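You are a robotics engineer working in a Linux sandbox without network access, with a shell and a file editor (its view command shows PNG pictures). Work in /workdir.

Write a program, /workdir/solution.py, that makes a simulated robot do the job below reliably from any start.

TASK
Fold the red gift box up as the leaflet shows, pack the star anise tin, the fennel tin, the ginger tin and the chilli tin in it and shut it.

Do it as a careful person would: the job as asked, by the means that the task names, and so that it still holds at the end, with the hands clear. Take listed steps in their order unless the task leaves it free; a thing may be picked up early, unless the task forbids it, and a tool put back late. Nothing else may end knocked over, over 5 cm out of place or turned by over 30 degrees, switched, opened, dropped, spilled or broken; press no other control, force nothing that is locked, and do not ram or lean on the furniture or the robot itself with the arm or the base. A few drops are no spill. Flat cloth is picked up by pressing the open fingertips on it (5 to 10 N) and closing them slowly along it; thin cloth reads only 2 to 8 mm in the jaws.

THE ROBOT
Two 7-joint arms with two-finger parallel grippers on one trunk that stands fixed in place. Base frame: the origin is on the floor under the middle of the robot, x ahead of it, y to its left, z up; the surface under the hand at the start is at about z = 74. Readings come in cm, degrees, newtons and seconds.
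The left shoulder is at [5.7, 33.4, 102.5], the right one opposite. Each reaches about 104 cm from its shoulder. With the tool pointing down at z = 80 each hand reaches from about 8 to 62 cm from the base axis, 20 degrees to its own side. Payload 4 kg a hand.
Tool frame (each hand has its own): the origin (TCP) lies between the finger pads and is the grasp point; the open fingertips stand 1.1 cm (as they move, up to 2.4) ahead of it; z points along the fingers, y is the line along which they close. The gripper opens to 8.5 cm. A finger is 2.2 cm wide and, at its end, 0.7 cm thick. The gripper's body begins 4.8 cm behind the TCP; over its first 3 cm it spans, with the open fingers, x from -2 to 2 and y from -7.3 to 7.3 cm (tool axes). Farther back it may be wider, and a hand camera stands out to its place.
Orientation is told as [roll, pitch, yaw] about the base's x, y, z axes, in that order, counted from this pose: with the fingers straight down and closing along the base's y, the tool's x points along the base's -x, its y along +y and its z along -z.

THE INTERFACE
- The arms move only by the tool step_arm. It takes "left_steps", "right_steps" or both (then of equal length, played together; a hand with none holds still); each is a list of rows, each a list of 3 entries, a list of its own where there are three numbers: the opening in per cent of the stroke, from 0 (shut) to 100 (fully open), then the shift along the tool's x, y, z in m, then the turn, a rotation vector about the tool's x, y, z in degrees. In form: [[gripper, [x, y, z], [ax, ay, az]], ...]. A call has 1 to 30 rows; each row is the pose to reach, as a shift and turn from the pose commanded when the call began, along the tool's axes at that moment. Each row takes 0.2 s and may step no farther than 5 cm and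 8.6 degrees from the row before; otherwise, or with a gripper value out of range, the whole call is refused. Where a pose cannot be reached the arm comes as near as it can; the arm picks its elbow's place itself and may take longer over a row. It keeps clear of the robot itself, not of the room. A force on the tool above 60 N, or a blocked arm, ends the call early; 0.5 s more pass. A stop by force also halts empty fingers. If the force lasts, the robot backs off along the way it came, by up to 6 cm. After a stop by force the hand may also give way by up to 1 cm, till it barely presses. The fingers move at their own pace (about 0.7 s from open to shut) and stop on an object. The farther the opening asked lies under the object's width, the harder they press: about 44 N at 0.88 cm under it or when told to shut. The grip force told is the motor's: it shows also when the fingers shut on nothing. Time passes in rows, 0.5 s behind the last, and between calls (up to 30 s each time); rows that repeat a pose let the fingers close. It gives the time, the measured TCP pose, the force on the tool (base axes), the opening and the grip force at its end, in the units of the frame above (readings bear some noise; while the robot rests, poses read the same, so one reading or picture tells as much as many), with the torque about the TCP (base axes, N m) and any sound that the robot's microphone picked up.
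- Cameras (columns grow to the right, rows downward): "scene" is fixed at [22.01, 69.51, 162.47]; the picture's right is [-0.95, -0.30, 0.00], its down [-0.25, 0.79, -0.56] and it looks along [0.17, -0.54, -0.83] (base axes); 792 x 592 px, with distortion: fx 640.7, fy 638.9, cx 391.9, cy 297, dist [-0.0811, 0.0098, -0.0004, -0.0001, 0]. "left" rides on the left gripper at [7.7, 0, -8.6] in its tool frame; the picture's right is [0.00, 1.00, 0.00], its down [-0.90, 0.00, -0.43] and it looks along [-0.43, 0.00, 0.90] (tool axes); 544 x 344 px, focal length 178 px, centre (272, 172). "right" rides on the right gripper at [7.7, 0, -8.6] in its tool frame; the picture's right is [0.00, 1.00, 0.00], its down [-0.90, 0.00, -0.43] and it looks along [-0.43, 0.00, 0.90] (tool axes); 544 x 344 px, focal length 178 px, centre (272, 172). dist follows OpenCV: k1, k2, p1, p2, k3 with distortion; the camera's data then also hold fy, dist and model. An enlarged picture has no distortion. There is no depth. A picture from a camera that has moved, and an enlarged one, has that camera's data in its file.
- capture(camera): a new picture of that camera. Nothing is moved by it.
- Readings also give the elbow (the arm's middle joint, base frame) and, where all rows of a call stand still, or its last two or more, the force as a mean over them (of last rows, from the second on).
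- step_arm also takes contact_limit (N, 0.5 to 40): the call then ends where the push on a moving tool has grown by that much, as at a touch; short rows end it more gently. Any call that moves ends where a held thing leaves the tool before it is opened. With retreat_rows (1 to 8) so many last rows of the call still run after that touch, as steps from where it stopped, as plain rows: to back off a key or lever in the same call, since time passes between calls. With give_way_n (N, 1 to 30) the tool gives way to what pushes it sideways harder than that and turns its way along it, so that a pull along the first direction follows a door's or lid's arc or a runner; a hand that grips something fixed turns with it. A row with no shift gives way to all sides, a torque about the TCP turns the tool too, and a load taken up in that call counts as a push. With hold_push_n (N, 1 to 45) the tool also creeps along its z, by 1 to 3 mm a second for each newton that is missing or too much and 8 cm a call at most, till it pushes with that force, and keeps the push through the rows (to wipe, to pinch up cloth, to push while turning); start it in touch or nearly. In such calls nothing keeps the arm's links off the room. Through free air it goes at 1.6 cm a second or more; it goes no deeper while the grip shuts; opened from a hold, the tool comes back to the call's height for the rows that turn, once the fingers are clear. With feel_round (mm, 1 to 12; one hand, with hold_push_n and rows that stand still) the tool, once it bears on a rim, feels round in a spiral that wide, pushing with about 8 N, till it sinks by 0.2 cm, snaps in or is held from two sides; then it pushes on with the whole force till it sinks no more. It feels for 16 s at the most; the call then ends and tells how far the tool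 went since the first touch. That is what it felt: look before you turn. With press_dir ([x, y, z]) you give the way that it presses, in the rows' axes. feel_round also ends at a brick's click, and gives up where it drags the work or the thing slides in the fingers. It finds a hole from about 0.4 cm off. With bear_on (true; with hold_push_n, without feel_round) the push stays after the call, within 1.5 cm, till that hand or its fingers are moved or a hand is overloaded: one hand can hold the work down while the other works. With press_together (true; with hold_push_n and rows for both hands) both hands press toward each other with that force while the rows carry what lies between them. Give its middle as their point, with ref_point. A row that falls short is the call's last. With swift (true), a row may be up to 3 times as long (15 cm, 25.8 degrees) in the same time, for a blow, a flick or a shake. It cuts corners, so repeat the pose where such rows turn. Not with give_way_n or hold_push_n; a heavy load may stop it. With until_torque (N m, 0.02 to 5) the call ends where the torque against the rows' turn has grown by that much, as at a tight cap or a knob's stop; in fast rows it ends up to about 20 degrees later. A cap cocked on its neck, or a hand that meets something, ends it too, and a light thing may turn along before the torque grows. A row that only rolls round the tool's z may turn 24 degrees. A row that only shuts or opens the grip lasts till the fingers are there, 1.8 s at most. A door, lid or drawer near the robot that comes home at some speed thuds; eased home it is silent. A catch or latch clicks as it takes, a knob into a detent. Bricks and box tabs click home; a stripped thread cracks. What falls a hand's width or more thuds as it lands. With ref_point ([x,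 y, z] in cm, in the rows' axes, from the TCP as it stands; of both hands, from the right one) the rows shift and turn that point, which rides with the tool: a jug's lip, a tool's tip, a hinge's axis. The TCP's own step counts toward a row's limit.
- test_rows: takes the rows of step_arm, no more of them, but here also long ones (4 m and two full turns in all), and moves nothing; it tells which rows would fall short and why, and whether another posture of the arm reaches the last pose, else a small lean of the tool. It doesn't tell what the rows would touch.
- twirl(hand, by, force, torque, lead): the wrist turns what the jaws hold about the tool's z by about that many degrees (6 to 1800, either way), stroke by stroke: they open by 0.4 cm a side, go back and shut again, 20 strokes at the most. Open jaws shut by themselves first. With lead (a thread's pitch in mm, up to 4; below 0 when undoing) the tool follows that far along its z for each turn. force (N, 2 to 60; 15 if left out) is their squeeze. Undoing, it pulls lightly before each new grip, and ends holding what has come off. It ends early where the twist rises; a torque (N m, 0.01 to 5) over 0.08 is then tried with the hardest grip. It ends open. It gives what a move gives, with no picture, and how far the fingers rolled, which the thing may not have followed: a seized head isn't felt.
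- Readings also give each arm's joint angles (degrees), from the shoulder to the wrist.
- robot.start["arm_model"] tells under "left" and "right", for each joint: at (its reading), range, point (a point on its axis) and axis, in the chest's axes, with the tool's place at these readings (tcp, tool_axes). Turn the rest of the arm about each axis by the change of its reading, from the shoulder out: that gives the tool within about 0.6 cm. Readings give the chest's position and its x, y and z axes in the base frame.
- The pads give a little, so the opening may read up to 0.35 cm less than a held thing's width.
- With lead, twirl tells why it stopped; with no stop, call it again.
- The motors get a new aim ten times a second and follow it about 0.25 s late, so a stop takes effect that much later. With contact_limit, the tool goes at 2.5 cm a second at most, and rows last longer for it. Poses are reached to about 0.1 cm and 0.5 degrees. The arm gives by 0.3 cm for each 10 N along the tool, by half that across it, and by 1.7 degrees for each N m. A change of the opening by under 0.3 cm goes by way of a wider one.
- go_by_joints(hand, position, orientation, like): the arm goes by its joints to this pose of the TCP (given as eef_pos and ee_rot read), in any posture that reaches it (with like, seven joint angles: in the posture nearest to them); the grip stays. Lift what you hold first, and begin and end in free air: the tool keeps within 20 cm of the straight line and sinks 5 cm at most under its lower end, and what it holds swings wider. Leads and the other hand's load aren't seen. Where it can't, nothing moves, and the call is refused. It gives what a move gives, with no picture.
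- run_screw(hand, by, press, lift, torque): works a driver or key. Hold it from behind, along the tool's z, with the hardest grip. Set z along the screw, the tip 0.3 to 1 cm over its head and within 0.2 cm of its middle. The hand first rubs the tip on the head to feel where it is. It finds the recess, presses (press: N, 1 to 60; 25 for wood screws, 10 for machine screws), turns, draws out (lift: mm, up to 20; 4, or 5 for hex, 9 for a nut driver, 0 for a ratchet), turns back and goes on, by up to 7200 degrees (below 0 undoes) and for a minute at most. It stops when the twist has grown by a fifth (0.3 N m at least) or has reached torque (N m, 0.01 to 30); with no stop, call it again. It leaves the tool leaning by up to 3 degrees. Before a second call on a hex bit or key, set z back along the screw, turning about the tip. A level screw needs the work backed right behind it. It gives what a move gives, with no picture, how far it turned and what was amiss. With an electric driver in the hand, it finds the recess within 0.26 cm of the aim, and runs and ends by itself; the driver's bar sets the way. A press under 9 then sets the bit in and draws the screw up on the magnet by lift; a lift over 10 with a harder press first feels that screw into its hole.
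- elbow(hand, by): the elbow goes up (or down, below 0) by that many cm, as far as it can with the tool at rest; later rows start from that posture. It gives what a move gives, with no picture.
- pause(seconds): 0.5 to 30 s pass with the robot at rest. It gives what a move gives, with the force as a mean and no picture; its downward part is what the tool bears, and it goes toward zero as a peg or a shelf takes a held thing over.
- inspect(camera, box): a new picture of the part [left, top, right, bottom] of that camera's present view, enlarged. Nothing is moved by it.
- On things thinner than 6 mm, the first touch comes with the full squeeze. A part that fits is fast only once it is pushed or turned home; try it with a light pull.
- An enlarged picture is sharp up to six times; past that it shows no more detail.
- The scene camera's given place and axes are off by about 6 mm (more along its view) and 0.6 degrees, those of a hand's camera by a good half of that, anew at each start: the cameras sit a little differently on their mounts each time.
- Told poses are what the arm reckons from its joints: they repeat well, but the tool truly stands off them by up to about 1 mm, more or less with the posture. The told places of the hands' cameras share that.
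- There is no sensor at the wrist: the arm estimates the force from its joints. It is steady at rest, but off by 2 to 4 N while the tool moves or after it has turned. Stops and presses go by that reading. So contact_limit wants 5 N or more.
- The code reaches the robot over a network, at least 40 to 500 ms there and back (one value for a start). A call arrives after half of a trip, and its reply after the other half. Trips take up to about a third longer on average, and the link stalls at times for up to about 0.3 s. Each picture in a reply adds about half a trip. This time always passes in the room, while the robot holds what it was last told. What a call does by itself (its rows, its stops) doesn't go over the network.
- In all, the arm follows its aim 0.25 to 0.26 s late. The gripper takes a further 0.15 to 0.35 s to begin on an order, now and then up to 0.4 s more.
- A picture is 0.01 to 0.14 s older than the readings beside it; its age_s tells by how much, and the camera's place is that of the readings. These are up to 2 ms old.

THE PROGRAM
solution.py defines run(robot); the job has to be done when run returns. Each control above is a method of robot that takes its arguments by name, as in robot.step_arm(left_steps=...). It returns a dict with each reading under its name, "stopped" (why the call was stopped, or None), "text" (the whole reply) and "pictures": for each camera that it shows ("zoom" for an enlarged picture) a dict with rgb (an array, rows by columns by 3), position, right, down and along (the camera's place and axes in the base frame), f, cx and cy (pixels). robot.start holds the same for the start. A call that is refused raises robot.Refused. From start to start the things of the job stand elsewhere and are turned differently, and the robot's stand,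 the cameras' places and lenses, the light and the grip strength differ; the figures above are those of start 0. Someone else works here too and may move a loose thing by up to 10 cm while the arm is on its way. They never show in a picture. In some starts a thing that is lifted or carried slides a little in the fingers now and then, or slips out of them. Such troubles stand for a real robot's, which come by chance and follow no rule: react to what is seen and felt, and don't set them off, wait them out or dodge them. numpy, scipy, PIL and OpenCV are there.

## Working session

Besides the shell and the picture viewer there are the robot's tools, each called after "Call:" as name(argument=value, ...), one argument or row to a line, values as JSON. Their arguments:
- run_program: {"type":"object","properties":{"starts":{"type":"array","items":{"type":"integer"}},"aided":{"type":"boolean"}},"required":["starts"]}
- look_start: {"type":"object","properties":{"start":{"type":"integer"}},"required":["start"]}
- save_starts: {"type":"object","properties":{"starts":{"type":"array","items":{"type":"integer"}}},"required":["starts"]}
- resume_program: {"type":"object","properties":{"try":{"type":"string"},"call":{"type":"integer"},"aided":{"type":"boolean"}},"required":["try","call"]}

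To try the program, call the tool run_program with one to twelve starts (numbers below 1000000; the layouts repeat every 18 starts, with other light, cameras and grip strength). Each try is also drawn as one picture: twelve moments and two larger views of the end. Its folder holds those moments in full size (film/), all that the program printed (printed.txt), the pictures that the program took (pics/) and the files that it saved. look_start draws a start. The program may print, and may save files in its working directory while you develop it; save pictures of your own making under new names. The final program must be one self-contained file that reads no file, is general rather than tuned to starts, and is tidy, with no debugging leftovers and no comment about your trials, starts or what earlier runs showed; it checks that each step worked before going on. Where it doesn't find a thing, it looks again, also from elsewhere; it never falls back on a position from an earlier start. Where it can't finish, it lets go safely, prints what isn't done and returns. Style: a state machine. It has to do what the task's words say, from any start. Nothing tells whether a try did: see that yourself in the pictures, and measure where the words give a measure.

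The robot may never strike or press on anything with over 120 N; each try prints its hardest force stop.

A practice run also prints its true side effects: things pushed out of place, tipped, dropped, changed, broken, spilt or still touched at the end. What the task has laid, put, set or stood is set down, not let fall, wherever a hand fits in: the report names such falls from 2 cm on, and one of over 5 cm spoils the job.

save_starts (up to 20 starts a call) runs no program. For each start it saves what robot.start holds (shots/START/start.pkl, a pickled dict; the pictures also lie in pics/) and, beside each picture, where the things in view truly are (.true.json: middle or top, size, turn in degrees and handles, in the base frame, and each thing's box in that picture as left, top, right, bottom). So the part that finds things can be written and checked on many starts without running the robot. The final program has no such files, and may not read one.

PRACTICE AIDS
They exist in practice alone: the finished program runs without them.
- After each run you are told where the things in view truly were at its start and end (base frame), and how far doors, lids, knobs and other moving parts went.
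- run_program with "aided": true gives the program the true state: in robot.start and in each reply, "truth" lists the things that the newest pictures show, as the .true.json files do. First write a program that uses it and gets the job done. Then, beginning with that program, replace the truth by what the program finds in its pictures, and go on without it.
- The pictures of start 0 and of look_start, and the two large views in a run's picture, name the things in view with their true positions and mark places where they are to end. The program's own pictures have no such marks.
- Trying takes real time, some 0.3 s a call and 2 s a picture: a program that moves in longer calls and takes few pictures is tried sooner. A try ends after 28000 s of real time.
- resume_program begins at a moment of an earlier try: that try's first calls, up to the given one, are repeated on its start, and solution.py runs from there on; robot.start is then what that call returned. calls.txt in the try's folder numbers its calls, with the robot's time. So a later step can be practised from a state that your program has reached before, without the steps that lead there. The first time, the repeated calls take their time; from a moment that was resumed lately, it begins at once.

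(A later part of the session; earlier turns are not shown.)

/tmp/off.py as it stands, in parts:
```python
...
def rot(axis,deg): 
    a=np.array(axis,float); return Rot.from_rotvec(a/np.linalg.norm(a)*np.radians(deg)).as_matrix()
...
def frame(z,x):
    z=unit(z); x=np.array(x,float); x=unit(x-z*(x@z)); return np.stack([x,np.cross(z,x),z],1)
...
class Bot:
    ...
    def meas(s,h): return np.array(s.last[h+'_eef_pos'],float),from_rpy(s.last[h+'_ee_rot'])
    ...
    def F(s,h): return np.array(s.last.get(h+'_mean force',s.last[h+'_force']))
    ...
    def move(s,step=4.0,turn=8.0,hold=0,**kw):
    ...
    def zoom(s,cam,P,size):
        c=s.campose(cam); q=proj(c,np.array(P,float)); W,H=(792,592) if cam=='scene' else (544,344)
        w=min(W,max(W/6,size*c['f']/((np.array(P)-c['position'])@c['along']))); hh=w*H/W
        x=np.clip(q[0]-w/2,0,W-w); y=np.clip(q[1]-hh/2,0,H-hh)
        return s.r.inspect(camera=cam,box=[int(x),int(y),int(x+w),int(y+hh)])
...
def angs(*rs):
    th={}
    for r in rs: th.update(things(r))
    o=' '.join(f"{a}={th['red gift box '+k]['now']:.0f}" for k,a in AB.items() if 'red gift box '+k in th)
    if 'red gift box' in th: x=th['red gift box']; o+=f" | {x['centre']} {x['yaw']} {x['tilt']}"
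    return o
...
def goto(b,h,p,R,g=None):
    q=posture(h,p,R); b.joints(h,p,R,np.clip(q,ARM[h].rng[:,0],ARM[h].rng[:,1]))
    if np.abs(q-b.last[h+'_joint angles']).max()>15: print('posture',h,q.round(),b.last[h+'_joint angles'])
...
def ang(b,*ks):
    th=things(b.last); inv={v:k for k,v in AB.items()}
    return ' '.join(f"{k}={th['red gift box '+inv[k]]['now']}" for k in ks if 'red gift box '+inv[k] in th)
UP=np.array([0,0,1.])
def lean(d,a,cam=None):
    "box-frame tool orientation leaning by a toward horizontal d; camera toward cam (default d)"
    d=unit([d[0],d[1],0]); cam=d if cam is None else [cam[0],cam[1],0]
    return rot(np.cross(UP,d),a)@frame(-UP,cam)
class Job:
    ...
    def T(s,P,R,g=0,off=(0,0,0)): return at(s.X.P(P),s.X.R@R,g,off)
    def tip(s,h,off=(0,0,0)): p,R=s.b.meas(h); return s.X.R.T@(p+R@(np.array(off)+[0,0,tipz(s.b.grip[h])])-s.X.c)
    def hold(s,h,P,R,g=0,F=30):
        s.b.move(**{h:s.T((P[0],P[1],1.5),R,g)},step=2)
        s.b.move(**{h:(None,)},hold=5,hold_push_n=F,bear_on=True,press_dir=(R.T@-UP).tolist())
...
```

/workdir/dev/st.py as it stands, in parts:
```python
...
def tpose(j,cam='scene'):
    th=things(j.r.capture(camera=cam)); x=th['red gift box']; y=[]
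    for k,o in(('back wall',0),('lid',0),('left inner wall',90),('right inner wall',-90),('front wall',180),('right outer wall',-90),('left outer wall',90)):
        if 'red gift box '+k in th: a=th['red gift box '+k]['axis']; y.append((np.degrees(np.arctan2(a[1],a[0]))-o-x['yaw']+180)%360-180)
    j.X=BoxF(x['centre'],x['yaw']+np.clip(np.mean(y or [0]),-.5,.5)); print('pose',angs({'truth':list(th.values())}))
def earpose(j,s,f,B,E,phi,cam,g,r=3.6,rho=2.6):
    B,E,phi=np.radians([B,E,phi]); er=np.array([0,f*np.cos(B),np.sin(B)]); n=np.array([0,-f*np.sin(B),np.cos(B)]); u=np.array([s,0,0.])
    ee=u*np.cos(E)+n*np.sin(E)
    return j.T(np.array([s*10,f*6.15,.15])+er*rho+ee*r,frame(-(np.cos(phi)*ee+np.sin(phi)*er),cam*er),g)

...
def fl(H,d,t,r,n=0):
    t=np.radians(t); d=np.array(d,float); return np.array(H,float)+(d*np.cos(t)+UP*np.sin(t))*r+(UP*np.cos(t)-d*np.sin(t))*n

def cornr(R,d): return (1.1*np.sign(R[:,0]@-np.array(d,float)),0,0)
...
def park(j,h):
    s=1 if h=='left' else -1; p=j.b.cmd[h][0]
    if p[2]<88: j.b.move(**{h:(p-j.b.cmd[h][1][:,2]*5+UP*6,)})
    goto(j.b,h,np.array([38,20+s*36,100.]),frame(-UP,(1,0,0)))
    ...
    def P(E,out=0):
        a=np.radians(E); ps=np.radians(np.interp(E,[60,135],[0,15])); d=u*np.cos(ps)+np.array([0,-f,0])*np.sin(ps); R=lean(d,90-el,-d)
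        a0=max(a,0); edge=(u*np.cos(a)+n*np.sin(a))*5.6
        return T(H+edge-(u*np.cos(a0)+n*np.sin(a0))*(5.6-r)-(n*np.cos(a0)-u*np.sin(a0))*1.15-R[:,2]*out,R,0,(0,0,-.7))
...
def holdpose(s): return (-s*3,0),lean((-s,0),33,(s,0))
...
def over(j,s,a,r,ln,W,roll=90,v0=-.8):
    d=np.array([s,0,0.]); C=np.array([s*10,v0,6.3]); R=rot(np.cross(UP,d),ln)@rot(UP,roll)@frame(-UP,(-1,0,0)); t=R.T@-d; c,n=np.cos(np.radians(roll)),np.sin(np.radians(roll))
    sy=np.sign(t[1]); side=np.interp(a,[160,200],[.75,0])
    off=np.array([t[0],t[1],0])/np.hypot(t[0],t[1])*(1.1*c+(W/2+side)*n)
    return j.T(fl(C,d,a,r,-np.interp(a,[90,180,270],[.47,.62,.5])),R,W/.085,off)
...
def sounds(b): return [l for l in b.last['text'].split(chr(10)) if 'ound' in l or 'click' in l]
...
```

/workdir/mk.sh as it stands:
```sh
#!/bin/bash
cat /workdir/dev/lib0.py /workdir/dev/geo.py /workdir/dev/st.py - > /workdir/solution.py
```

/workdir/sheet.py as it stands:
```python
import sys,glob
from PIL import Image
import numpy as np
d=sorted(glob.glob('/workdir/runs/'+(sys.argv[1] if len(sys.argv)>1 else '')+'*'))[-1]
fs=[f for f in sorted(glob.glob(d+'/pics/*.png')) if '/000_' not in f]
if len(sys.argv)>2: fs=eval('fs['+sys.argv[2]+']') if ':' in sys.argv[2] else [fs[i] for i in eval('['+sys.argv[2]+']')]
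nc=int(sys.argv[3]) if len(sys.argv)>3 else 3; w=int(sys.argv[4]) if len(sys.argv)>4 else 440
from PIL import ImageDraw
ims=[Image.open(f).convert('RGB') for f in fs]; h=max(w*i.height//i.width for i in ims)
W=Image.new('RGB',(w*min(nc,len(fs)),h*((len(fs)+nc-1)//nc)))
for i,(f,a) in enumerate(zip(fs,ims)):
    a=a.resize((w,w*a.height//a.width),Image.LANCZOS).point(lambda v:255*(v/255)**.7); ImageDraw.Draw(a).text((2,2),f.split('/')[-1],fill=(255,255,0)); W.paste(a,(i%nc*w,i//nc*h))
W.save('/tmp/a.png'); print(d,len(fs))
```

```bash
cd /workdir
./mk.sh <<'E'
def run(robot):
    j=Job(robot,(44.2,22.1),-90); b=j.b; T=j.T; tpose(j)
    s=1; h='right'; o='left'; P,RH=holdpose(s); keys=['ro','rt','ri','rfe','rbe','F','B']; d=np.array([s,0,0.]); v0=-.8
    def rep(t,pic=True):
        if pic: b.zoom('scene',j.X.P(s*9,0,5),30)
        print(t,b.F(h),ang(b,*keys))
    goto(b,o,*T((P[0]-s*5,P[1],10),RH)); j.hold(o,P,RH,0,35)
    R=frame(-UP,(-1,0,0)); off=cornr(R,d); H=(10.32,v0,.15); L=12.68; E=fl(H,d,0,L,-.15)
    goto(b,h,*T(E+d*.8+UP*8,R,0,off)); b.move(**{h:T(E+d*.8+UP*.6,R,0,off)},step=2)
    b.move(**{h:[T(E+d*.7-UP*.05,R,0,off),T(E-d*.3-UP*.05,R,0,off)]},step=.3,hold=1); rep('edge',False)
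    t0=0
    for t1 in (8,16,24,32,40):
        b.move(**{h:[T(fl(H,d,t,L-np.interp(t,[0,20],[.3,.45]),-.2),R,0,off) for t in np.linspace(t0,t1,5)[1:]]},hold=1); rep(t1,False); t0=t1
    b.move(**{h:T(fl(H,d,t0,L+2.5,-.5),R,0,off)},step=.6); rep('rest')
E
```

```text
(no output)
```

Call:
resume_program(
  try="026_start2",
  call=101,
  aided=true,
)

```text
start 2: the program ran to its end; ended at 284 s after 14 calls; force stops 0; side effects: gift box is still touched; picture: runs/041_start2/film.png
truly, at the start (base frame, cm): red gift box middle [33.5, 16.3, 74.1], turned -82.0 degrees; star anise tin middle [32.7, -30.1, 76.0], turned -170.0 degrees; red gift box inside top [33.9, 16.3, 74.3], turned -82.0 degrees; fennel tin middle [38.6, -25.1, 76.0], turned -145.0 degrees; ginger tin middle [27.6, -24.2, 76.0], turned -120.0 degrees; chilli tin middle [33.6, -19.2, 76.0], turned -95.0 degrees; red gift box right lid wing middle [53.3, 7.5, 74.1], turned to 0.0 degrees (shut 90.0, open 0.0); red gift box right back ear middle [44.3, 5.0, 74.1], turned to 0.0 degrees (shut 90.0, open 0.0); red gift box lid middle [51.6, 18.9, 74.1], turned to -0.0 degrees (shut 90.0, open 0.0); red gift box tuck flap middle [60.2, 20.1, 74.1], turned to -0.0 degrees (shut 90.0, open 0.0); red gift box back wall middle [42.6, 17.6, 74.1], turned to -0.0 degrees (shut 90.0, open 0.0); leaflet middle [77.8, 21.2, 87.3], turned -85.0 degrees; red t-shirt middle [63.8, -33.2, 78.8], its own corners (two of the hem, then the upper outer ends) [[73.2, -32.4, 74.7], [62.8, -35.1, 74.6], [71.9, -20.3, 75.6], [70.7, -39.2, 74.5]], the middle of its top edge [52.8, -30.0, 74.9], 12% lying open; red gift box right outer wall middle [35.4, 3.0, 74.1], turned to 0.0 degrees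 (shut 90.0, open 0.0); red gift box right wall top middle [35.9, -0.3, 74.1], turned to 0.0 degrees (shut 90.0, open 0.0); spice tray middle [33.1, -24.6, 74.6], turned -140.0 degrees
truly, at the end (base frame, cm): red gift box middle [44.2, 22.1, 74.1], turned -90.0 degrees; star anise tin middle [32.7, -30.1, 76.0], turned -170.0 degrees; red gift box inside top [44.6, 22.1, 74.3], turned -90.0 degrees; fennel tin middle [38.6, -25.1, 76.0], turned -145.0 degrees; ginger tin middle [27.6, -24.2, 76.0], turned -120.0 degrees; chilli tin middle [33.6, -19.2, 76.0], turned -95.0 degrees; red gift box left front ear middle [40.4, 32.9, 77.3], turned to 72.7 degrees (shut 90.0, open 0.0); red gift box front wall middle [37.7, 22.1, 77.2], turned to 84.9 degrees (shut 90.0, open 0.0); red gift box left back ear middle [49.6, 33.1, 78.0], turned to 68.3 degrees (shut 90.0, open 0.0); red gift box back wall middle [51.9, 22.1, 76.8], turned to 59.8 degrees (shut 90.0, open 0.0); red gift box left outer wall middle [44.2, 35.5, 74.2], turned to 0.0 degrees (shut 90.0, open 0.0); red gift box right inner wall middle [44.1, 2.0, 74.9], turned to -0.8 degrees (shut 90.0, open 0.0); red gift box left wall top middle [44.2, 38.9, 74.2], turned to 0.0 degrees (shut 90.0, open 0.0); red gift box right wall top middle [44.1, 5.4, 74.7], turned to -1.3 degrees (shut 90.0, open 0.0); red gift box lid middle [56.4, 22.1, 84.6], turned to -0.1 degrees (shut 90.0, open 0.0); red gift box right outer wall middle [44.1, 8.7, 74.4], turned to 5.3 degrees (shut 90.0, open 0.0)
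truly, parts that move: red gift box right lid wing turns from 90 (shut) to 0 (open) degrees: 0 at the start, 0 to 0 on the way, 0 at the end; red gift box right back ear turns from 90 (shut) to 0 (open) degrees: 0 at the start, 0 to 70.6 on the way, 70.6 at the end; red gift box lid turns from 90 (shut) to 0 (open) degrees: -0 at the start, -0.1 to -0 on the way, -0.1 at the end; red gift box tuck flap turns from 90 (shut) to 0 (open) degrees: -0 at the start, -0 to -0 on the way, -0 at the end; red gift box back wall turns from 90 (shut) to 0 (open) degrees: -0 at the start, -0 to 59.8 on the way, 59.8 at the end; red gift box right outer wall turns from 90 (shut) to 0 (open) degrees: 0 at the start, 0 to 25 on the way, 5.3 at the end; red gift box right wall top turns from 90 (shut) to 0 (open) degrees: 0 at the start, -1.3 to 14.6 on the way, -1.3 at the end; red gift box left front ear turns from 90 (shut) to 0 (open) degrees: 72.7 at the start, 72.7 to 72.7 on the way, 72.7 at the end
pose F=88 lfe=73 lbe=68 rbe=71 lo=0 lt=0 ro=0 rt=-0 ri=0 lw=0 | [44.1, 22.1, 74.1] -90.0 0
edge [ 1.4 -2.8  5.5] ro=0.1 rt=-0.4 ri=0.3 rfe=73.3 F=88.3 B=59.8
8 [-0.1 -5.7  1. ] ro=4.0 rt=3.2 ri=2.9 rfe=73.3 F=88.3 B=59.8
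16 [ 0.1 -5.6  0.3] ro=6.9 rt=8.3 ri=7.8 rfe=73.3 F=88.3 B=59.8
24 [ 1.4 -3.8  3. ] ro=11.5 rt=11.8 ri=11.0 rfe=73.3 F=88.3 B=59.8
32 [ 2.  -2.5  1.2] ro=17.8 rt=13.8 ri=12.7 rfe=73.6 F=87.5 B=59.8
40 [ 1.  -3.   0.5] ro=25.0 rt=14.6 ri=13.6 rfe=74.5 F=85.7 B=59.8
rest [-0.2  1.2 -0.4] ro=5.3 rt=-1.3 ri=-0.8 F=84.9 B=59.8
```

```bash
cd /workdir; tail -3 runs/041_start2/calls.txt
./mk.sh <<'E'
def run(robot):
    j=Job(robot,(44.2,22.1),-90); b=j.b; T=j.T
    s=1; h='right'; o='left'; keys=['ro','rt','ri','rfe','rbe','F','B']; d=np.array([s,0,0.]); v0=-.8
    def rep(t,pic=True):
        if pic: b.zoom('scene',j.X.P(s*9,0,5),30)
        print(t,b.F(h),ang(b,*keys))
    H=(10.32,v0,.15); L=12.68; E=fl(H,d,0,L,-.15)
    def U(P,ln): R=lean(d,ln,(-1,0,0)); return T(P,R,0,cornr(R,d))
    b.move(**{h:[U(E+d*1.5+UP*4,10),U(E+d*.6+UP*.45,10),U(E-d*.25+UP*.45,10)]},step=1); rep('in')
    t0=0
    for t1 in(20,40,65,90):
        b.move(**{h:[U(fl(H,d,t,np.interp(t,[3,12,30,60],[12.4,11.6,10.5,8.8]),-.15),np.interp(t,[3,12],[10,35])) for t in np.linspace(max(3,t0),t1,7)]},hold=1,step=1); rep(t1,False); t0=t1
    C=(10.3,v0,6.26); t0=90
    for t1 in(105,120,135,150):
        b.move(**{h:[U(fl(C,d,t,2.8,-.15),np.interp(t,[90,150],[35,5])) for t in np.linspace(t0,t1,5)]},hold=1); rep(t1,False); t0=t1
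    rep('end')
E
```

```text
113 281.7 s step_arm
114 283.4 s step_arm
115 283.5 s inspect
```

Call:
resume_program(
  try="041_start2",
  call=115,
  aided=true,
)

```text
start 2: the program ran to its end; ended at 303 s after 12 calls; force stops 0; side effects: gift box is still touched; gift box right inner is still touched; picture: runs/042_start2/film.png
truly, at the start (base frame, cm): red gift box middle [33.5, 16.3, 74.1], turned -82.0 degrees; star anise tin middle [32.7, -30.1, 76.0], turned -170.0 degrees; red gift box inside top [33.9, 16.3, 74.3], turned -82.0 degrees; fennel tin middle [38.6, -25.1, 76.0], turned -145.0 degrees; ginger tin middle [27.6, -24.2, 76.0], turned -120.0 degrees; chilli tin middle [33.6, -19.2, 76.0], turned -95.0 degrees; red gift box right lid wing middle [53.3, 7.5, 74.1], turned to 0.0 degrees (shut 90.0, open 0.0); red gift box right back ear middle [44.3, 5.0, 74.1], turned to 0.0 degrees (shut 90.0, open 0.0); red gift box lid middle [51.6, 18.9, 74.1], turned to -0.0 degrees (shut 90.0, open 0.0); red gift box tuck flap middle [60.2, 20.1, 74.1], turned to -0.0 degrees (shut 90.0, open 0.0); red gift box back wall middle [42.6, 17.6, 74.1], turned to -0.0 degrees (shut 90.0, open 0.0); leaflet middle [77.8, 21.2, 87.3], turned -85.0 degrees; red t-shirt middle [63.8, -33.2, 78.8], its own corners (two of the hem, then the upper outer ends) [[73.2, -32.4, 74.7], [62.8, -35.1, 74.6], [71.9, -20.3, 75.6], [70.7, -39.2, 74.5]], the middle of its top edge [52.8, -30.0, 74.9], 12% lying open; red gift box right outer wall middle [35.4, 3.0, 74.1], turned to 0.0 degrees (shut 90.0, open 0.0); red gift box right wall top middle [35.9, -0.3, 74.1], turned to 0.0 degrees (shut 90.0, open 0.0); spice tray middle [33.1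, -24.6, 74.6], turned -140.0 degrees
truly, at the end (base frame, cm): red gift box middle [44.2, 22.1, 74.1], turned -90.0 degrees; star anise tin middle [32.7, -30.1, 76.0], turned -170.0 degrees; red gift box inside top [44.6, 22.1, 74.3], turned -90.0 degrees; fennel tin middle [38.6, -25.1, 76.0], turned -145.0 degrees; ginger tin middle [27.6, -24.2, 76.0], turned -120.0 degrees; chilli tin middle [33.6, -19.2, 76.0], turned -95.0 degrees; red gift box right inner wall middle [44.2, 15.1, 82.5], turned to 11.9 degrees (shut 90.0, open 0.0); red gift box right wall top middle [44.2, 12.4, 80.5], turned to 38.7 degrees (shut 90.0, open 0.0); red gift box right outer wall middle [44.2, 12.0, 77.2], turned to 93.7 degrees (shut 90.0, open 0.0); red gift box left front ear middle [40.2, 32.9, 77.5], turned to 72.6 degrees (shut 90.0, open 0.0); red gift box right front ear middle [40.0, 13.4, 77.4], turned to 116.2 degrees (shut 90.0, open 0.0); red gift box front wall middle [37.5, 22.1, 77.1], turned to 80.4 degrees (shut 90.0, open 0.0); red gift box right back ear middle [49.5, 12.7, 78.0], turned to 102.2 degrees (shut 90.0, open 0.0); red gift box left back ear middle [49.7, 33.1, 78.0], turned to 68.3 degrees (shut 90.0, open 0.0); red gift box back wall middle [51.9, 22.1, 76.8], turned to 59.5 degrees (shut 90.0, open 0.0); red gift box left outer wall middle [44.2, 35.5, 74.2], turned to 0.1 degrees (shut 90.0, open 0.0)
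truly, parts that move: red gift box right lid wing turns from 90 (shut) to 0 (open) degrees: 0 at the start, 0 to 0 on the way, 0 at the end; red gift box right back ear turns from 90 (shut) to 0 (open) degrees: 0 at the start, 0 to 102.3 on the way, 102.2 at the end; red gift box lid turns from 90 (shut) to 0 (open) degrees: -0 at the start, -0.1 to -0 on the way, -0.1 at the end; red gift box tuck flap turns from 90 (shut) to 0 (open) degrees: -0 at the start, -0 to -0 on the way, -0 at the end; red gift box back wall turns from 90 (shut) to 0 (open) degrees: -0 at the start, -0 to 59.8 on the way, 59.5 at the end; red gift box right outer wall turns from 90 (shut) to 0 (open) degrees: 0 at the start, 0 to 94 on the way, 93.7 at the end; red gift box right wall top turns from 90 (shut) to 0 (open) degrees: 0 at the start, -1.3 to 38.7 on the way, 38.7 at the end; red gift box left front ear turns from 90 (shut) to 0 (open) degrees: 72.7 at the start, 72.6 to 72.7 on the way, 72.6 at the end
in [ 2.  -2.4  1.5] ro=5.0 rt=-1.3 ri=-0.9 rfe=73.3 F=84.9 B=59.8
20 [-1.6  1.   3.1] ro=20.3 rt=5.0 ri=4.4 rfe=73.3 F=84.9 B=59.8
40 [-0.5 -0.6  2.6] ro=34.6 rt=9.0 ri=8.1 rfe=74.9 rbe=70.6 F=82.6 B=59.8
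65 [-0.7  0.2  2.7] ro=62.1 rt=5.6 ri=4.6 rfe=82.8 rbe=73.2 F=80.4 B=59.7
90 [ 0.2 -0.4  2.3] ro=87.3 rt=4.8 ri=4.0 rfe=88.9 rbe=88.1 F=80.4 B=59.6
105 [-0.8 -3.7  3.1] ro=90.5 rt=7.4 ri=5.6 rfe=90.8 rbe=91.3 F=80.5 B=59.6
120 [-1.5 -2.1  5.1] ro=93.0 rt=12.3 ri=9.2 rfe=108.0 rbe=96.6 F=80.4 B=59.6
135 [-0.6 -2.1  5.2] ro=94.0 rt=21.6 ri=11.9 rfe=118.8 rbe=99.8 F=80.4 B=59.6
150 [ 0.6 -1.4  7.2] ro=93.7 rt=38.7 ri=11.9 rfe=116.6 rbe=102.3 F=80.4 B=59.5
end [ 0.6 -1.4  7.2] ro=93.7 rt=38.7 ri=11.9 rfe=116.6 rbe=102.3 F=80.4 B=59.5
```

```bash
cd /workdir; ./mk.sh <<'E'
def run(robot):
    j=Job(robot,(44.2,22.1),-90); b=j.b; T=j.T
    s=1; h='right'; o='left'; keys=['ro','rt','ri','rfe','rbe','F','B']; d=np.array([s,0,0.]); v0=-.8; P,RH=holdpose(s); B0=60
    def rep(t,pic=True):
        if pic: b.zoom('scene',j.X.P(s*9,0,5),26)
        print(t,b.F(h),b.last[h+'_grip_width'],ang(b,*keys),sounds(b))
    b.move(**{h:[over(j,s,150,r,5,0,ro) for r,ro in zip(np.linspace(2.8,4.3,12),np.linspace(0,90,12))]},hold=1); rep('rolled',False)
    Q=lambda B,g,out=0: earpose(j,-s,1,B,72,76,-1,g,3.6+out*.242,2.8+out*.97)
    b.move(**{o:T((P[0]-s*4,P[1]-1,10),RH)}); b.move(**{o:(None,None,35)}); goto(b,o,*Q(B0,35,8)); print(angs(b.last)); b.move(**{o:Q(B0,35)},step=1.5); b.move(**{o:(None,None,0)}); print('w',b.last[o+'_grip_width'])
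    b.move(**{o:[Q(B,0) for B in np.linspace(B0,91,8)]},hold=1); rep('ear'); print(b.F(o),angs(b.last))
    for a0,a1 in((150,165),(165,180)):
        b.move(**{h:[over(j,s,a,4.3,np.interp(a,[95,150,180],[25,5,-8]),0) for a in np.linspace(a0,a1,5)]},hold=1); rep(a1,False)
    b.move(**{h:[over(j,s,180,4.3,-8,W) for W in np.linspace(0,5.6,16)]},hold=2); rep('open',False)
    b.move(**{h:over(j,s,185,4.3,12,5.6)},turn=3); rep('straddle',False)
    for a0,a1 in((185,205),(205,225),(225,240),(240,250),(250,260),(260,268)):
        b.move(**{h:[over(j,s,a,4.3,np.interp(a,[200,250],[12,0]),np.interp(a,[185,215],[1.25,.65])+4.3*np.cos(np.radians(a-180))+.55*np.sin(np.radians(a-180))) for a in np.linspace(a0,a1,6)]},hold=2); rep(a1,False)
    b.move(**{h:(None,None,0)}); rep('shut')
E
```

```text
(no output)
```

Call:
resume_program(
  try="042_start2",
  call=127,
  aided=true,
)

```text
start 2: the program ran to its end; ended at 360 s after 21 calls; force stops 0; side effects: gift box left back ear is still touched; gift box right side is still touched; gift box right inner is still touched; picture: runs/043_start2/film.png
truly, at the start (base frame, cm): red gift box middle [33.5, 16.3, 74.1], turned -82.0 degrees; star anise tin middle [32.7, -30.1, 76.0], turned -170.0 degrees; red gift box inside top [33.9, 16.3, 74.3], turned -82.0 degrees; fennel tin middle [38.6, -25.1, 76.0], turned -145.0 degrees; ginger tin middle [27.6, -24.2, 76.0], turned -120.0 degrees; chilli tin middle [33.6, -19.2, 76.0], turned -95.0 degrees; red gift box right lid wing middle [53.3, 7.5, 74.1], turned to 0.0 degrees (shut 90.0, open 0.0); red gift box right back ear middle [44.3, 5.0, 74.1], turned to 0.0 degrees (shut 90.0, open 0.0); red gift box lid middle [51.6, 18.9, 74.1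], turned to -0.0 degrees (shut 90.0, open 0.0); red gift box tuck flap middle [60.2, 20.1, 74.1], turned to -0.0 degrees (shut 90.0, open 0.0); red gift box back wall middle [42.6, 17.6, 74.1], turned to -0.0 degrees (shut 90.0, open 0.0); leaflet middle [77.8, 21.2, 87.3], turned -85.0 degrees; red t-shirt middle [63.8, -33.2, 78.8], its own corners (two of the hem, then the upper outer ends) [[73.2, -32.4, 74.7], [62.8, -35.1, 74.6], [71.9, -20.3, 75.6], [70.7, -39.2, 74.5]], the middle of its top edge [52.8, -30.0, 74.9], 12% lying open; red gift box right outer wall middle [35.4, 3.0, 74.1], turned to 0.0 degrees (shut 90.0, open 0.0); red gift box right wall top middle [35.9, -0.3, 74.1], turned to 0.0 degrees (shut 90.0, open 0.0); spice tray middle [33.1, -24.6, 74.6], turned -140.0 degrees
truly, at the end (base frame, cm): red gift box middle [44.1, 21.9, 74.2], turned -90.0 degrees; star anise tin middle [32.7, -30.1, 76.0], turned -170.0 degrees; red gift box inside top [44.5, 21.9, 74.3], turned -90.0 degrees; fennel tin middle [38.6, -25.1, 76.0], turned -145.0 degrees; ginger tin middle [27.6, -24.2, 76.0], turned -120.0 degrees; chilli tin middle [33.6, -19.2, 76.0], turned -95.0 degrees; red gift box right inner wall middle [44.2, 13.0, 77.4], turned to 71.8 degrees (shut 90.0, open 0.0); red gift box right outer wall middle [44.2, 11.5, 77.2], turned to 89.0 degrees (shut 90.0, open 0.0); red gift box right wall top middle [44.2, 11.8, 80.2], turned to 91.4 degrees (shut 90.0, open 0.0); red gift box left back ear middle [47.6, 32.8, 77.1], turned to 70.8 degrees (shut 90.0, open 0.0); red gift box right front ear middle [40.6, 11.8, 77.2], turned to 89.4 degrees (shut 90.0, open 0.0); red gift box right back ear middle [47.7, 11.9, 77.1], turned to 89.5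 degrees (shut 90.0, open 0.0); red gift box left outer wall middle [44.0, 35.3, 74.2], turned to 0.1 degrees (shut 90.0, open 0.0); red gift box left front ear middle [40.3, 32.6, 77.2], turned to 72.5 degrees (shut 90.0, open 0.0); red gift box left wall top middle [44.0, 38.6, 74.2], turned to 0.0 degrees (shut 90.0, open 0.0); red gift box left lid wing middle [50.4, 33.4, 86.4], turned to 0.2 degrees (shut 90.0, open 0.0)
truly, parts that move: red gift box right lid wing turns from 90 (shut) to 0 (open) degrees: 0 at the start, 0 to 0.2 on the way, 0.2 at the end; red gift box right back ear turns from 90 (shut) to 0 (open) degrees: 0 at the start, 0 to 102.3 on the way, 89.5 at the end; red gift box lid turns from 90 (shut) to 0 (open) degrees: -0 at the start, -0.1 to -0 on the way, -0.1 at the end; red gift box tuck flap turns from 90 (shut) to 0 (open) degrees: -0 at the start, -0 to -0 on the way, -0 at the end; red gift box back wall turns from 90 (shut) to 0 (open) degrees: -0 at the start, -0 to 59.8 on the way, 59.4 at the end; red gift box right outer wall turns from 90 (shut) to 0 (open) degrees: 0 at the start, 0 to 94 on the way, 89 at the end; red gift box right wall top turns from 90 (shut) to 0 (open) degrees: 0 at the start, -1.3 to 98.9 on the way, 91.4 at the end; red gift box left front ear turns from 90 (shut) to 0 (open) degrees: 72.7 at the start, 72.5 to 72.7 on the way, 72.5 at the end
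rolled [ 0.7 -4.1  3.8] 0.0 ro=92.8 rt=40.6 ri=11.8 rfe=106.6 rbe=100.9 F=80.6 B=59.4 []
F=81 L=-0 rfe=92 lbe=68 rbe=98 ro=91 rt=43 ri=11 lw=0 rw=0 | [44.2, 22.4, 74.1] -90.0 0
w 0.31
ear [-0.3 -1.4  3.1] 0.0 ro=90.4 rt=46.6 ri=9.8 rfe=91.6 []
[ 1.2  0.6 -0.7] lfe=72 rfe=92 lbe=73 lo=0 lt=0 ro=90 rt=47 ri=10 lw=0 rw=0 | [44.0, 22.3, 74.2] -91.0 0
165 [-0.7 -0.9  4.2] 0.0 ro=90.4 rt=61.2 ri=11.0 rfe=92.6 []
180 [-0.4 -1.1  4.3] 0.0 ro=90.4 rt=73.3 ri=14.5 rfe=93.5 rbe=90.0 []
open [-2.26  2.69  1.94] 5.64 ro=89.0 rt=80.5 ri=8.8 rfe=89.4 rbe=89.5 []
straddle [-1.3 -0.7  4. ] 5.67 ro=89.8 rt=85.1 ri=8.3 rfe=89.6 rbe=89.6 []
205 [-2.11  1.43  4.95] 5.04 ro=90.0 rt=93.9 ri=17.1 rfe=89.6 rbe=89.6 []
225 [-0.72  1.39  3.22] 4.21 ro=90.0 rt=98.9 ri=33.1 rfe=89.6 rbe=89.6 []
240 [-0.29  1.12  3.5 ] 3.33 ro=89.8 rt=98.6 ri=48.0 rfe=89.6 rbe=89.6 []
250 [-0.33  1.42  2.66] 2.73 ro=89.6 rt=98.4 ri=58.4 rfe=89.5 rbe=89.5 []
260 [-0.23  4.33  4.17] 2.37 ro=89.1 rt=97.6 ri=63.2 rfe=89.4 rbe=89.5 []
268 [1.52 5.28 5.53] 2.24 ro=89.0 rt=92.0 ri=71.0 rfe=89.4 rbe=89.5 []
shut [1.48 5.11 5.26] 2.21 ro=89.0 rt=91.5 ri=71.6 rfe=89.4 rbe=89.5 []
```

```bash
cd /workdir
./mk.sh <<'E'
def run(robot):
    j=Job(robot,(44.1,21.9),-90); b=j.b; T=j.T; b.grip['left']=0; b.grip['right']=0
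    s=1; h='right'; o='left'; keys=['ro','rt','ri','rfe','rbe','F','B']; d=np.array([s,0,0.]); v0=-.8
    def rep(t,pic=True):
        if pic: b.zoom('scene',j.X.P(s*9,0,3),20)
        print(t,b.F(h),b.last[h+'_grip_width'],b.last[h+'_grip_force'],ang(b,*keys),sounds(b))
    rep('start'); P=j.tip(h); R=j.X.R.T@b.meas(h)[1]; print(P)
    for l in(4,8,12,16,8,0,-4,4,10,0):
        b.move(**{h:T(P,rot(np.cross(UP,d),l)@R,0)},turn=2,hold=2); rep(l,False)
    rep('end')
E
```

```text
(no output)
```

Call:
resume_program(
  try="043_start2",
  call=148,
  aided=true,
)

```text
start 2: the program ran to its end; ended at 377 s after 13 calls; force stops 0; side effects: gift box left back ear is still touched; gift box right side is still touched; gift box right inner is still touched; picture: runs/044_start2/film.png
truly, at the start (base frame, cm): red gift box middle [33.5, 16.3, 74.1], turned -82.0 degrees; star anise tin middle [32.7, -30.1, 76.0], turned -170.0 degrees; red gift box inside top [33.9, 16.3, 74.3], turned -82.0 degrees; fennel tin middle [38.6, -25.1, 76.0], turned -145.0 degrees; ginger tin middle [27.6, -24.2, 76.0], turned -120.0 degrees; chilli tin middle [33.6, -19.2, 76.0], turned -95.0 degrees; red gift box right lid wing middle [53.3, 7.5, 74.1], turned to 0.0 degrees (shut 90.0, open 0.0); red gift box right back ear middle [44.3, 5.0, 74.1], turned to 0.0 degrees (shut 90.0, open 0.0); red gift box lid middle [51.6, 18.9, 74.1], turned to -0.0 degrees (shut 90.0, open 0.0); red gift box tuck flap middle [60.2, 20.1, 74.1], turned to -0.0 degrees (shut 90.0, open 0.0); red gift box back wall middle [42.6, 17.6, 74.1], turned to -0.0 degrees (shut 90.0, open 0.0); leaflet middle [77.8, 21.2, 87.3], turned -85.0 degrees; red t-shirt middle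 [63.8, -33.2, 78.8], its own corners (two of the hem, then the upper outer ends) [[73.2, -32.4, 74.7], [62.8, -35.1, 74.6], [71.9, -20.3, 75.6], [70.7, -39.2, 74.5]], the middle of its top edge [52.8, -30.0, 74.9], 12% lying open; red gift box right outer wall middle [35.4, 3.0, 74.1], turned to 0.0 degrees (shut 90.0, open 0.0); red gift box right wall top middle [35.9, -0.3, 74.1], turned to 0.0 degrees (shut 90.0, open 0.0); spice tray middle [33.1, -24.6, 74.6], turned -140.0 degrees
truly, at the end (base frame, cm): red gift box middle [44.1, 22.1, 74.2], turned -90.0 degrees; star anise tin middle [32.7, -30.1, 76.0], turned -170.0 degrees; red gift box inside top [44.5, 22.1, 74.3], turned -90.0 degrees; fennel tin middle [38.6, -25.1, 76.0], turned -145.0 degrees; ginger tin middle [27.6, -24.2, 76.0], turned -120.0 degrees; chilli tin middle [33.6, -19.2, 76.0], turned -95.0 degrees; red gift box right inner wall middle [44.2, 12.4, 77.4], turned to 99.8 degrees (shut 90.0, open 0.0); red gift box right outer wall middle [44.2, 11.7, 77.2], turned to 89.9 degrees (shut 90.0, open 0.0); red gift box right wall top middle [44.2, 12.1, 80.3], turned to 80.6 degrees (shut 90.0, open 0.0); red gift box left back ear middle [47.7, 32.9, 77.1], turned to 71.7 degrees (shut 90.0, open 0.0); red gift box right front ear middle [40.6, 12.0, 77.2], turned to 89.6 degrees (shut 90.0, open 0.0); red gift box right back ear middle [47.6, 12.1, 77.1], turned to 89.6 degrees (shut 90.0, open 0.0); red gift box left outer wall middle [44.1, 35.5, 74.2], turned to 0.1 degrees (shut 90.0, open 0.0); red gift box left front ear middle [40.4, 32.9, 77.3], turned to 72.4 degrees (shut 90.0, open 0.0); red gift box left wall top middle [44.1, 38.8, 74.2], turned to 0.0 degrees (shut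 90.0, open 0.0); red gift box left lid wing middle [50.5, 33.5, 86.4], turned to 0.2 degrees (shut 90.0, open 0.0)
truly, parts that move: red gift box right lid wing turns from 90 (shut) to 0 (open) degrees: 0 at the start, 0 to 0.2 on the way, 0.2 at the end; red gift box right back ear turns from 90 (shut) to 0 (open) degrees: 0 at the start, 0 to 102.2 on the way, 89.6 at the end; red gift box lid turns from 90 (shut) to 0 (open) degrees: -0 at the start, -0.1 to -0 on the way, -0.1 at the end; red gift box tuck flap turns from 90 (shut) to 0 (open) degrees: -0 at the start, -0 to -0 on the way, -0 at the end; red gift box back wall turns from 90 (shut) to 0 (open) degrees: -0 at the start, -0 to 59.5 on the way, 59.4 at the end; red gift box right outer wall turns from 90 (shut) to 0 (open) degrees: 0 at the start, 0 to 93.7 on the way, 89.9 at the end; red gift box right wall top turns from 90 (shut) to 0 (open) degrees: 0 at the start, 0 to 98.9 on the way, 80.6 at the end; red gift box right inner wall turns from 90 (shut) to 0 (open) degrees: 11.9 at the start, 8.3 to 109.4 on the way, 99.8 at the end
start [1.6 5.1 5.2] 2.21 16.0 ro=89.0 rt=91.5 ri=71.7 rfe=89.4 rbe=89.5 []
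[ 9.49 -0.7   2.04]
4 [-0.23  3.79  5.09] 1.85 13.2 ro=89.0 rt=80.4 ri=87.9 rfe=89.4 rbe=89.5 []
8 [-0.08  3.26  5.68] 1.64 19.6 ro=89.2 rt=75.7 ri=95.1 rfe=89.5 rbe=89.5 []
12 [1.09 5.89 5.18] 1.61 20.0 ro=89.3 rt=72.8 ri=99.5 rfe=89.5 rbe=89.5 []
16 [0.37 5.43 5.22] 1.85 19.4 ro=89.0 rt=71.8 ri=96.9 rfe=89.4 rbe=89.5 []
8 [-0.6   1.22  6.74] 1.43 19.2 ro=89.4 rt=72.2 ri=101.2 rfe=89.5 rbe=89.5 []
0 [-0.92  1.86  7.2 ] 1.27 15.2 ro=89.6 rt=69.9 ri=105.8 rfe=89.5 rbe=89.5 []
-4 [-0.51 -1.3   7.01] 1.09 19.1 ro=90.4 rt=71.0 ri=109.0 rfe=90.0 rbe=90.0 []
4 [1.62 4.93 6.89] 1.04 19.9 ro=89.9 rt=71.1 ri=109.0 rfe=89.6 rbe=89.6 []
10 [1.55 6.39 4.75] 1.43 18.7 ro=89.9 rt=70.6 ri=109.4 rfe=89.6 rbe=89.6 []
NOTE ['heard: click, click']
0 [-2.89  1.52  4.82] 0.96 19.7 ro=90.0 rt=80.6 ri=99.8 rfe=89.6 rbe=89.6 ['heard: click, click']
end [-2.89  1.52  4.82] 0.96 19.7 ro=90.0 rt=80.6 ri=99.8 rfe=89.6 rbe=89.6 ['heard: click, click']
```

```bash
cd /workdir
./mk.sh <<'E'
def run(robot):
    j=Job(robot,(44.1,22.1),-90); b=j.b; T=j.T; b.grip['left']=0; b.grip['right']=0
    s=1; h='right'; o='left'; keys=['ro','rt','ri','rfe','rbe','F','B']; d=np.array([s,0,0.]); v0=-.8
    def rep(t,pic=True):
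        if pic: b.zoom('scene',j.X.P(s*9,0,3),20)
        print(t,b.F(h),b.last[h+'_grip_width'],b.last[h+'_grip_force'],ang(b,*keys),sounds(b))
    b.move(**{h:(None,None,50)}); rep('open',False); b.move(**{h:(b.cmd[h][0]+UP*8,)}); rep('free',False); b.move(**{h:(None,None,0)})
    Q=lambda B,g,out=0: earpose(j,-s,1,B,72,76,-1,g,3.6+out*.242,2.8+out*.97)
    b.move(**{o:(None,None,35)}); b.move(**{o:Q(91,35,9)}); b.move(**{o:(None,None,0)}); park(j,'left'); rep('alone'); print(angs(j.r.capture(camera='scene')))
    R=frame(-UP,(0,-1,0))
    for w in(7,6.4,6.1,5.8,5.5):
        b.move(**{h:T((9.9,v0,w),R)},step=.5,hold=2); rep(w,False)
    b.move(**{h:T((9.9,v0,12),R)}); park(j,'right'); rep('end'); print(angs(j.r.capture(camera='scene')))
E
```

```text
(no output)
```

Call:
resume_program(
  try="044_start2",
  call=161,
  aided=true,
)

```text
start 2: the program ran to its end; ended at 415 s after 20 calls; force stops 0; side effects: none; picture: runs/045_start2/film.png
truly, at the start (base frame, cm): red gift box middle [33.5, 16.3, 74.1], turned -82.0 degrees; star anise tin middle [32.7, -30.1, 76.0], turned -170.0 degrees; red gift box inside top [33.9, 16.3, 74.3], turned -82.0 degrees; fennel tin middle [38.6, -25.1, 76.0], turned -145.0 degrees; ginger tin middle [27.6, -24.2, 76.0], turned -120.0 degrees; chilli tin middle [33.6, -19.2, 76.0], turned -95.0 degrees; red gift box right lid wing middle [53.3, 7.5, 74.1], turned to 0.0 degrees (shut 90.0, open 0.0); red gift box right back ear middle [44.3, 5.0, 74.1], turned to 0.0 degrees (shut 90.0, open 0.0); red gift box lid middle [51.6, 18.9, 74.1], turned to -0.0 degrees (shut 90.0, open 0.0); red gift box tuck flap middle [60.2, 20.1, 74.1], turned to -0.0 degrees (shut 90.0, open 0.0); red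 gift box back wall middle [42.6, 17.6, 74.1], turned to -0.0 degrees (shut 90.0, open 0.0); leaflet middle [77.8, 21.2, 87.3], turned -85.0 degrees; red t-shirt middle [63.8, -33.2, 78.8], its own corners (two of the hem, then the upper outer ends) [[73.2, -32.4, 74.7], [62.8, -35.1, 74.6], [71.9, -20.3, 75.6], [70.7, -39.2, 74.5]], the middle of its top edge [52.8, -30.0, 74.9], 12% lying open; red gift box right outer wall middle [35.4, 3.0, 74.1], turned to 0.0 degrees (shut 90.0, open 0.0); red gift box right wall top middle [35.9, -0.3, 74.1], turned to 0.0 degrees (shut 90.0, open 0.0); spice tray middle [33.1, -24.6, 74.6], turned -140.0 degrees
truly, at the end (base frame, cm): red gift box middle [44.2, 22.0, 74.1], turned -89.0 degrees; star anise tin middle [32.7, -30.1, 76.0], turned -170.0 degrees; red gift box inside top [44.6, 22.1, 74.3], turned -89.0 degrees; fennel tin middle [38.6, -25.1, 76.0], turned -145.0 degrees; ginger tin middle [27.6, -24.2, 76.0], turned -120.0 degrees; chilli tin middle [33.6, -19.2, 76.0], turned -95.0 degrees; spice tray middle [33.1, -24.6, 74.6], turned -140.0 degrees; red gift box left lid wing middle [50.5, 33.6, 86.4], turned to 0.2 degrees (shut 90.0, open 0.0); red gift box left inner wall middle [44.0, 42.2, 74.2], turned to -0.0 degrees (shut 90.0, open 0.0); red gift box left wall top middle [44.0, 38.8, 74.2], turned to 0.0 degrees (shut 90.0, open 0.0); red gift box left front ear middle [40.4, 32.8, 77.2], turned to 72.4 degrees (shut 90.0, open 0.0); red gift box right lid wing middle [50.7, 10.6, 86.4], turned to 0.2 degrees (shut 90.0, open 0.0); red gift box left outer wall middle [44.1, 35.4, 74.2], turned to 0.0 degrees (shut 90.0, open 0.0); red gift box left back ear middle [47.8, 33.1, 77.1], turned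 to 68.5 degrees (shut 90.0, open 0.0); red gift box right wall top middle [44.3, 12.0, 80.3], turned to 85.0 degrees (shut 90.0, open 0.0); red gift box right front ear middle [40.7, 12.0, 77.3], turned to 89.5 degrees (shut 90.0, open 0.0)
truly, parts that move: red gift box right lid wing turns from 90 (shut) to 0 (open) degrees: 0 at the start, 0 to 0.2 on the way, 0.2 at the end; red gift box right back ear turns from 90 (shut) to 0 (open) degrees: 0 at the start, 0 to 0 on the way, 0 at the end; red gift box lid turns from 90 (shut) to 0 (open) degrees: -0 at the start, -0.1 to -0 on the way, -0.1 at the end; red gift box tuck flap turns from 90 (shut) to 0 (open) degrees: -0 at the start, -0 to -0 on the way, -0 at the end; red gift box back wall turns from 90 (shut) to 0 (open) degrees: -0 at the start, -0 to 89 on the way, 89 at the end; red gift box right outer wall turns from 90 (shut) to 0 (open) degrees: 0 at the start, 0 to 90.4 on the way, 89.5 at the end; red gift box right wall top turns from 90 (shut) to 0 (open) degrees: 0 at the start, 0 to 91.5 on the way, 85 at the end; red gift box right inner wall turns from 90 (shut) to 0 (open) degrees: 71.7 at the start, 71.7 to 109.4 on the way, 94.3 at the end
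open [-1.7   0.83  2.99] 4.24 0.0 ro=89.6 rt=80.7 ri=98.6 rfe=89.5 []
free [-1.9 -0.3  1.7] 4.24 0.0 ro=89.6 rt=80.7 ri=98.6 rfe=89.5 []
alone [-0.1  1.4  2.3] 0.0 16.6 ro=89.6 rt=80.7 ri=98.6 rfe=89.5 F=86.1 B=89.0 []
F=86 B=89 L=-0 T=-0 rfe=90 ro=90 rt=81 ri=99 lw=0 rw=0 | [44.2, 22.0, 74.1] -89.0 0
7 [-2.05 -0.98  2.31] 0.0 16.6 ro=89.6 rt=80.7 ri=98.6 rfe=89.5 F=86.1 B=89.0 []
6.4 [-1.09  2.01  6.7 ] 0.0 10.7 ro=89.6 rt=80.7 ri=98.5 rfe=89.5 F=86.1 B=89.0 []
6.1 [-1.95  1.49 10.01] 0.0 10.3 ro=90.1 rt=80.7 ri=98.5 rfe=89.6 F=86.1 B=89.0 []
5.8 [-1.88  0.43 12.81] 0.0 10.7 ro=90.4 rt=80.8 ri=98.5 rfe=90.0 F=86.1 B=89.0 []
5.5 [-2.74 -1.71 17.71] 0.0 10.0 ro=90.4 rt=85.0 ri=94.3 rfe=90.1 F=86.1 B=89.0 []
end [0.7 1.  2.6] 0.0 16.7 rt=85.0 rfe=89.5 []
lfe=72 rfe=90 lbe=68 lo=0 lt=0 li=-0 rt=85 lw=0 rw=0 | [44.2, 22.0, 74.1] -89.0 0
```

```bash
cd /workdir; ls runs/045_start2/pics | tail -8; python3 sheet.py 045 -4: 2 700
```

```text
217_zoom.json
217_zoom.png
218_scene.json
218_scene.png
226_zoom.json
226_zoom.png
227_scene.json
227_scene.png
/workdir/runs/045_start2 4
```

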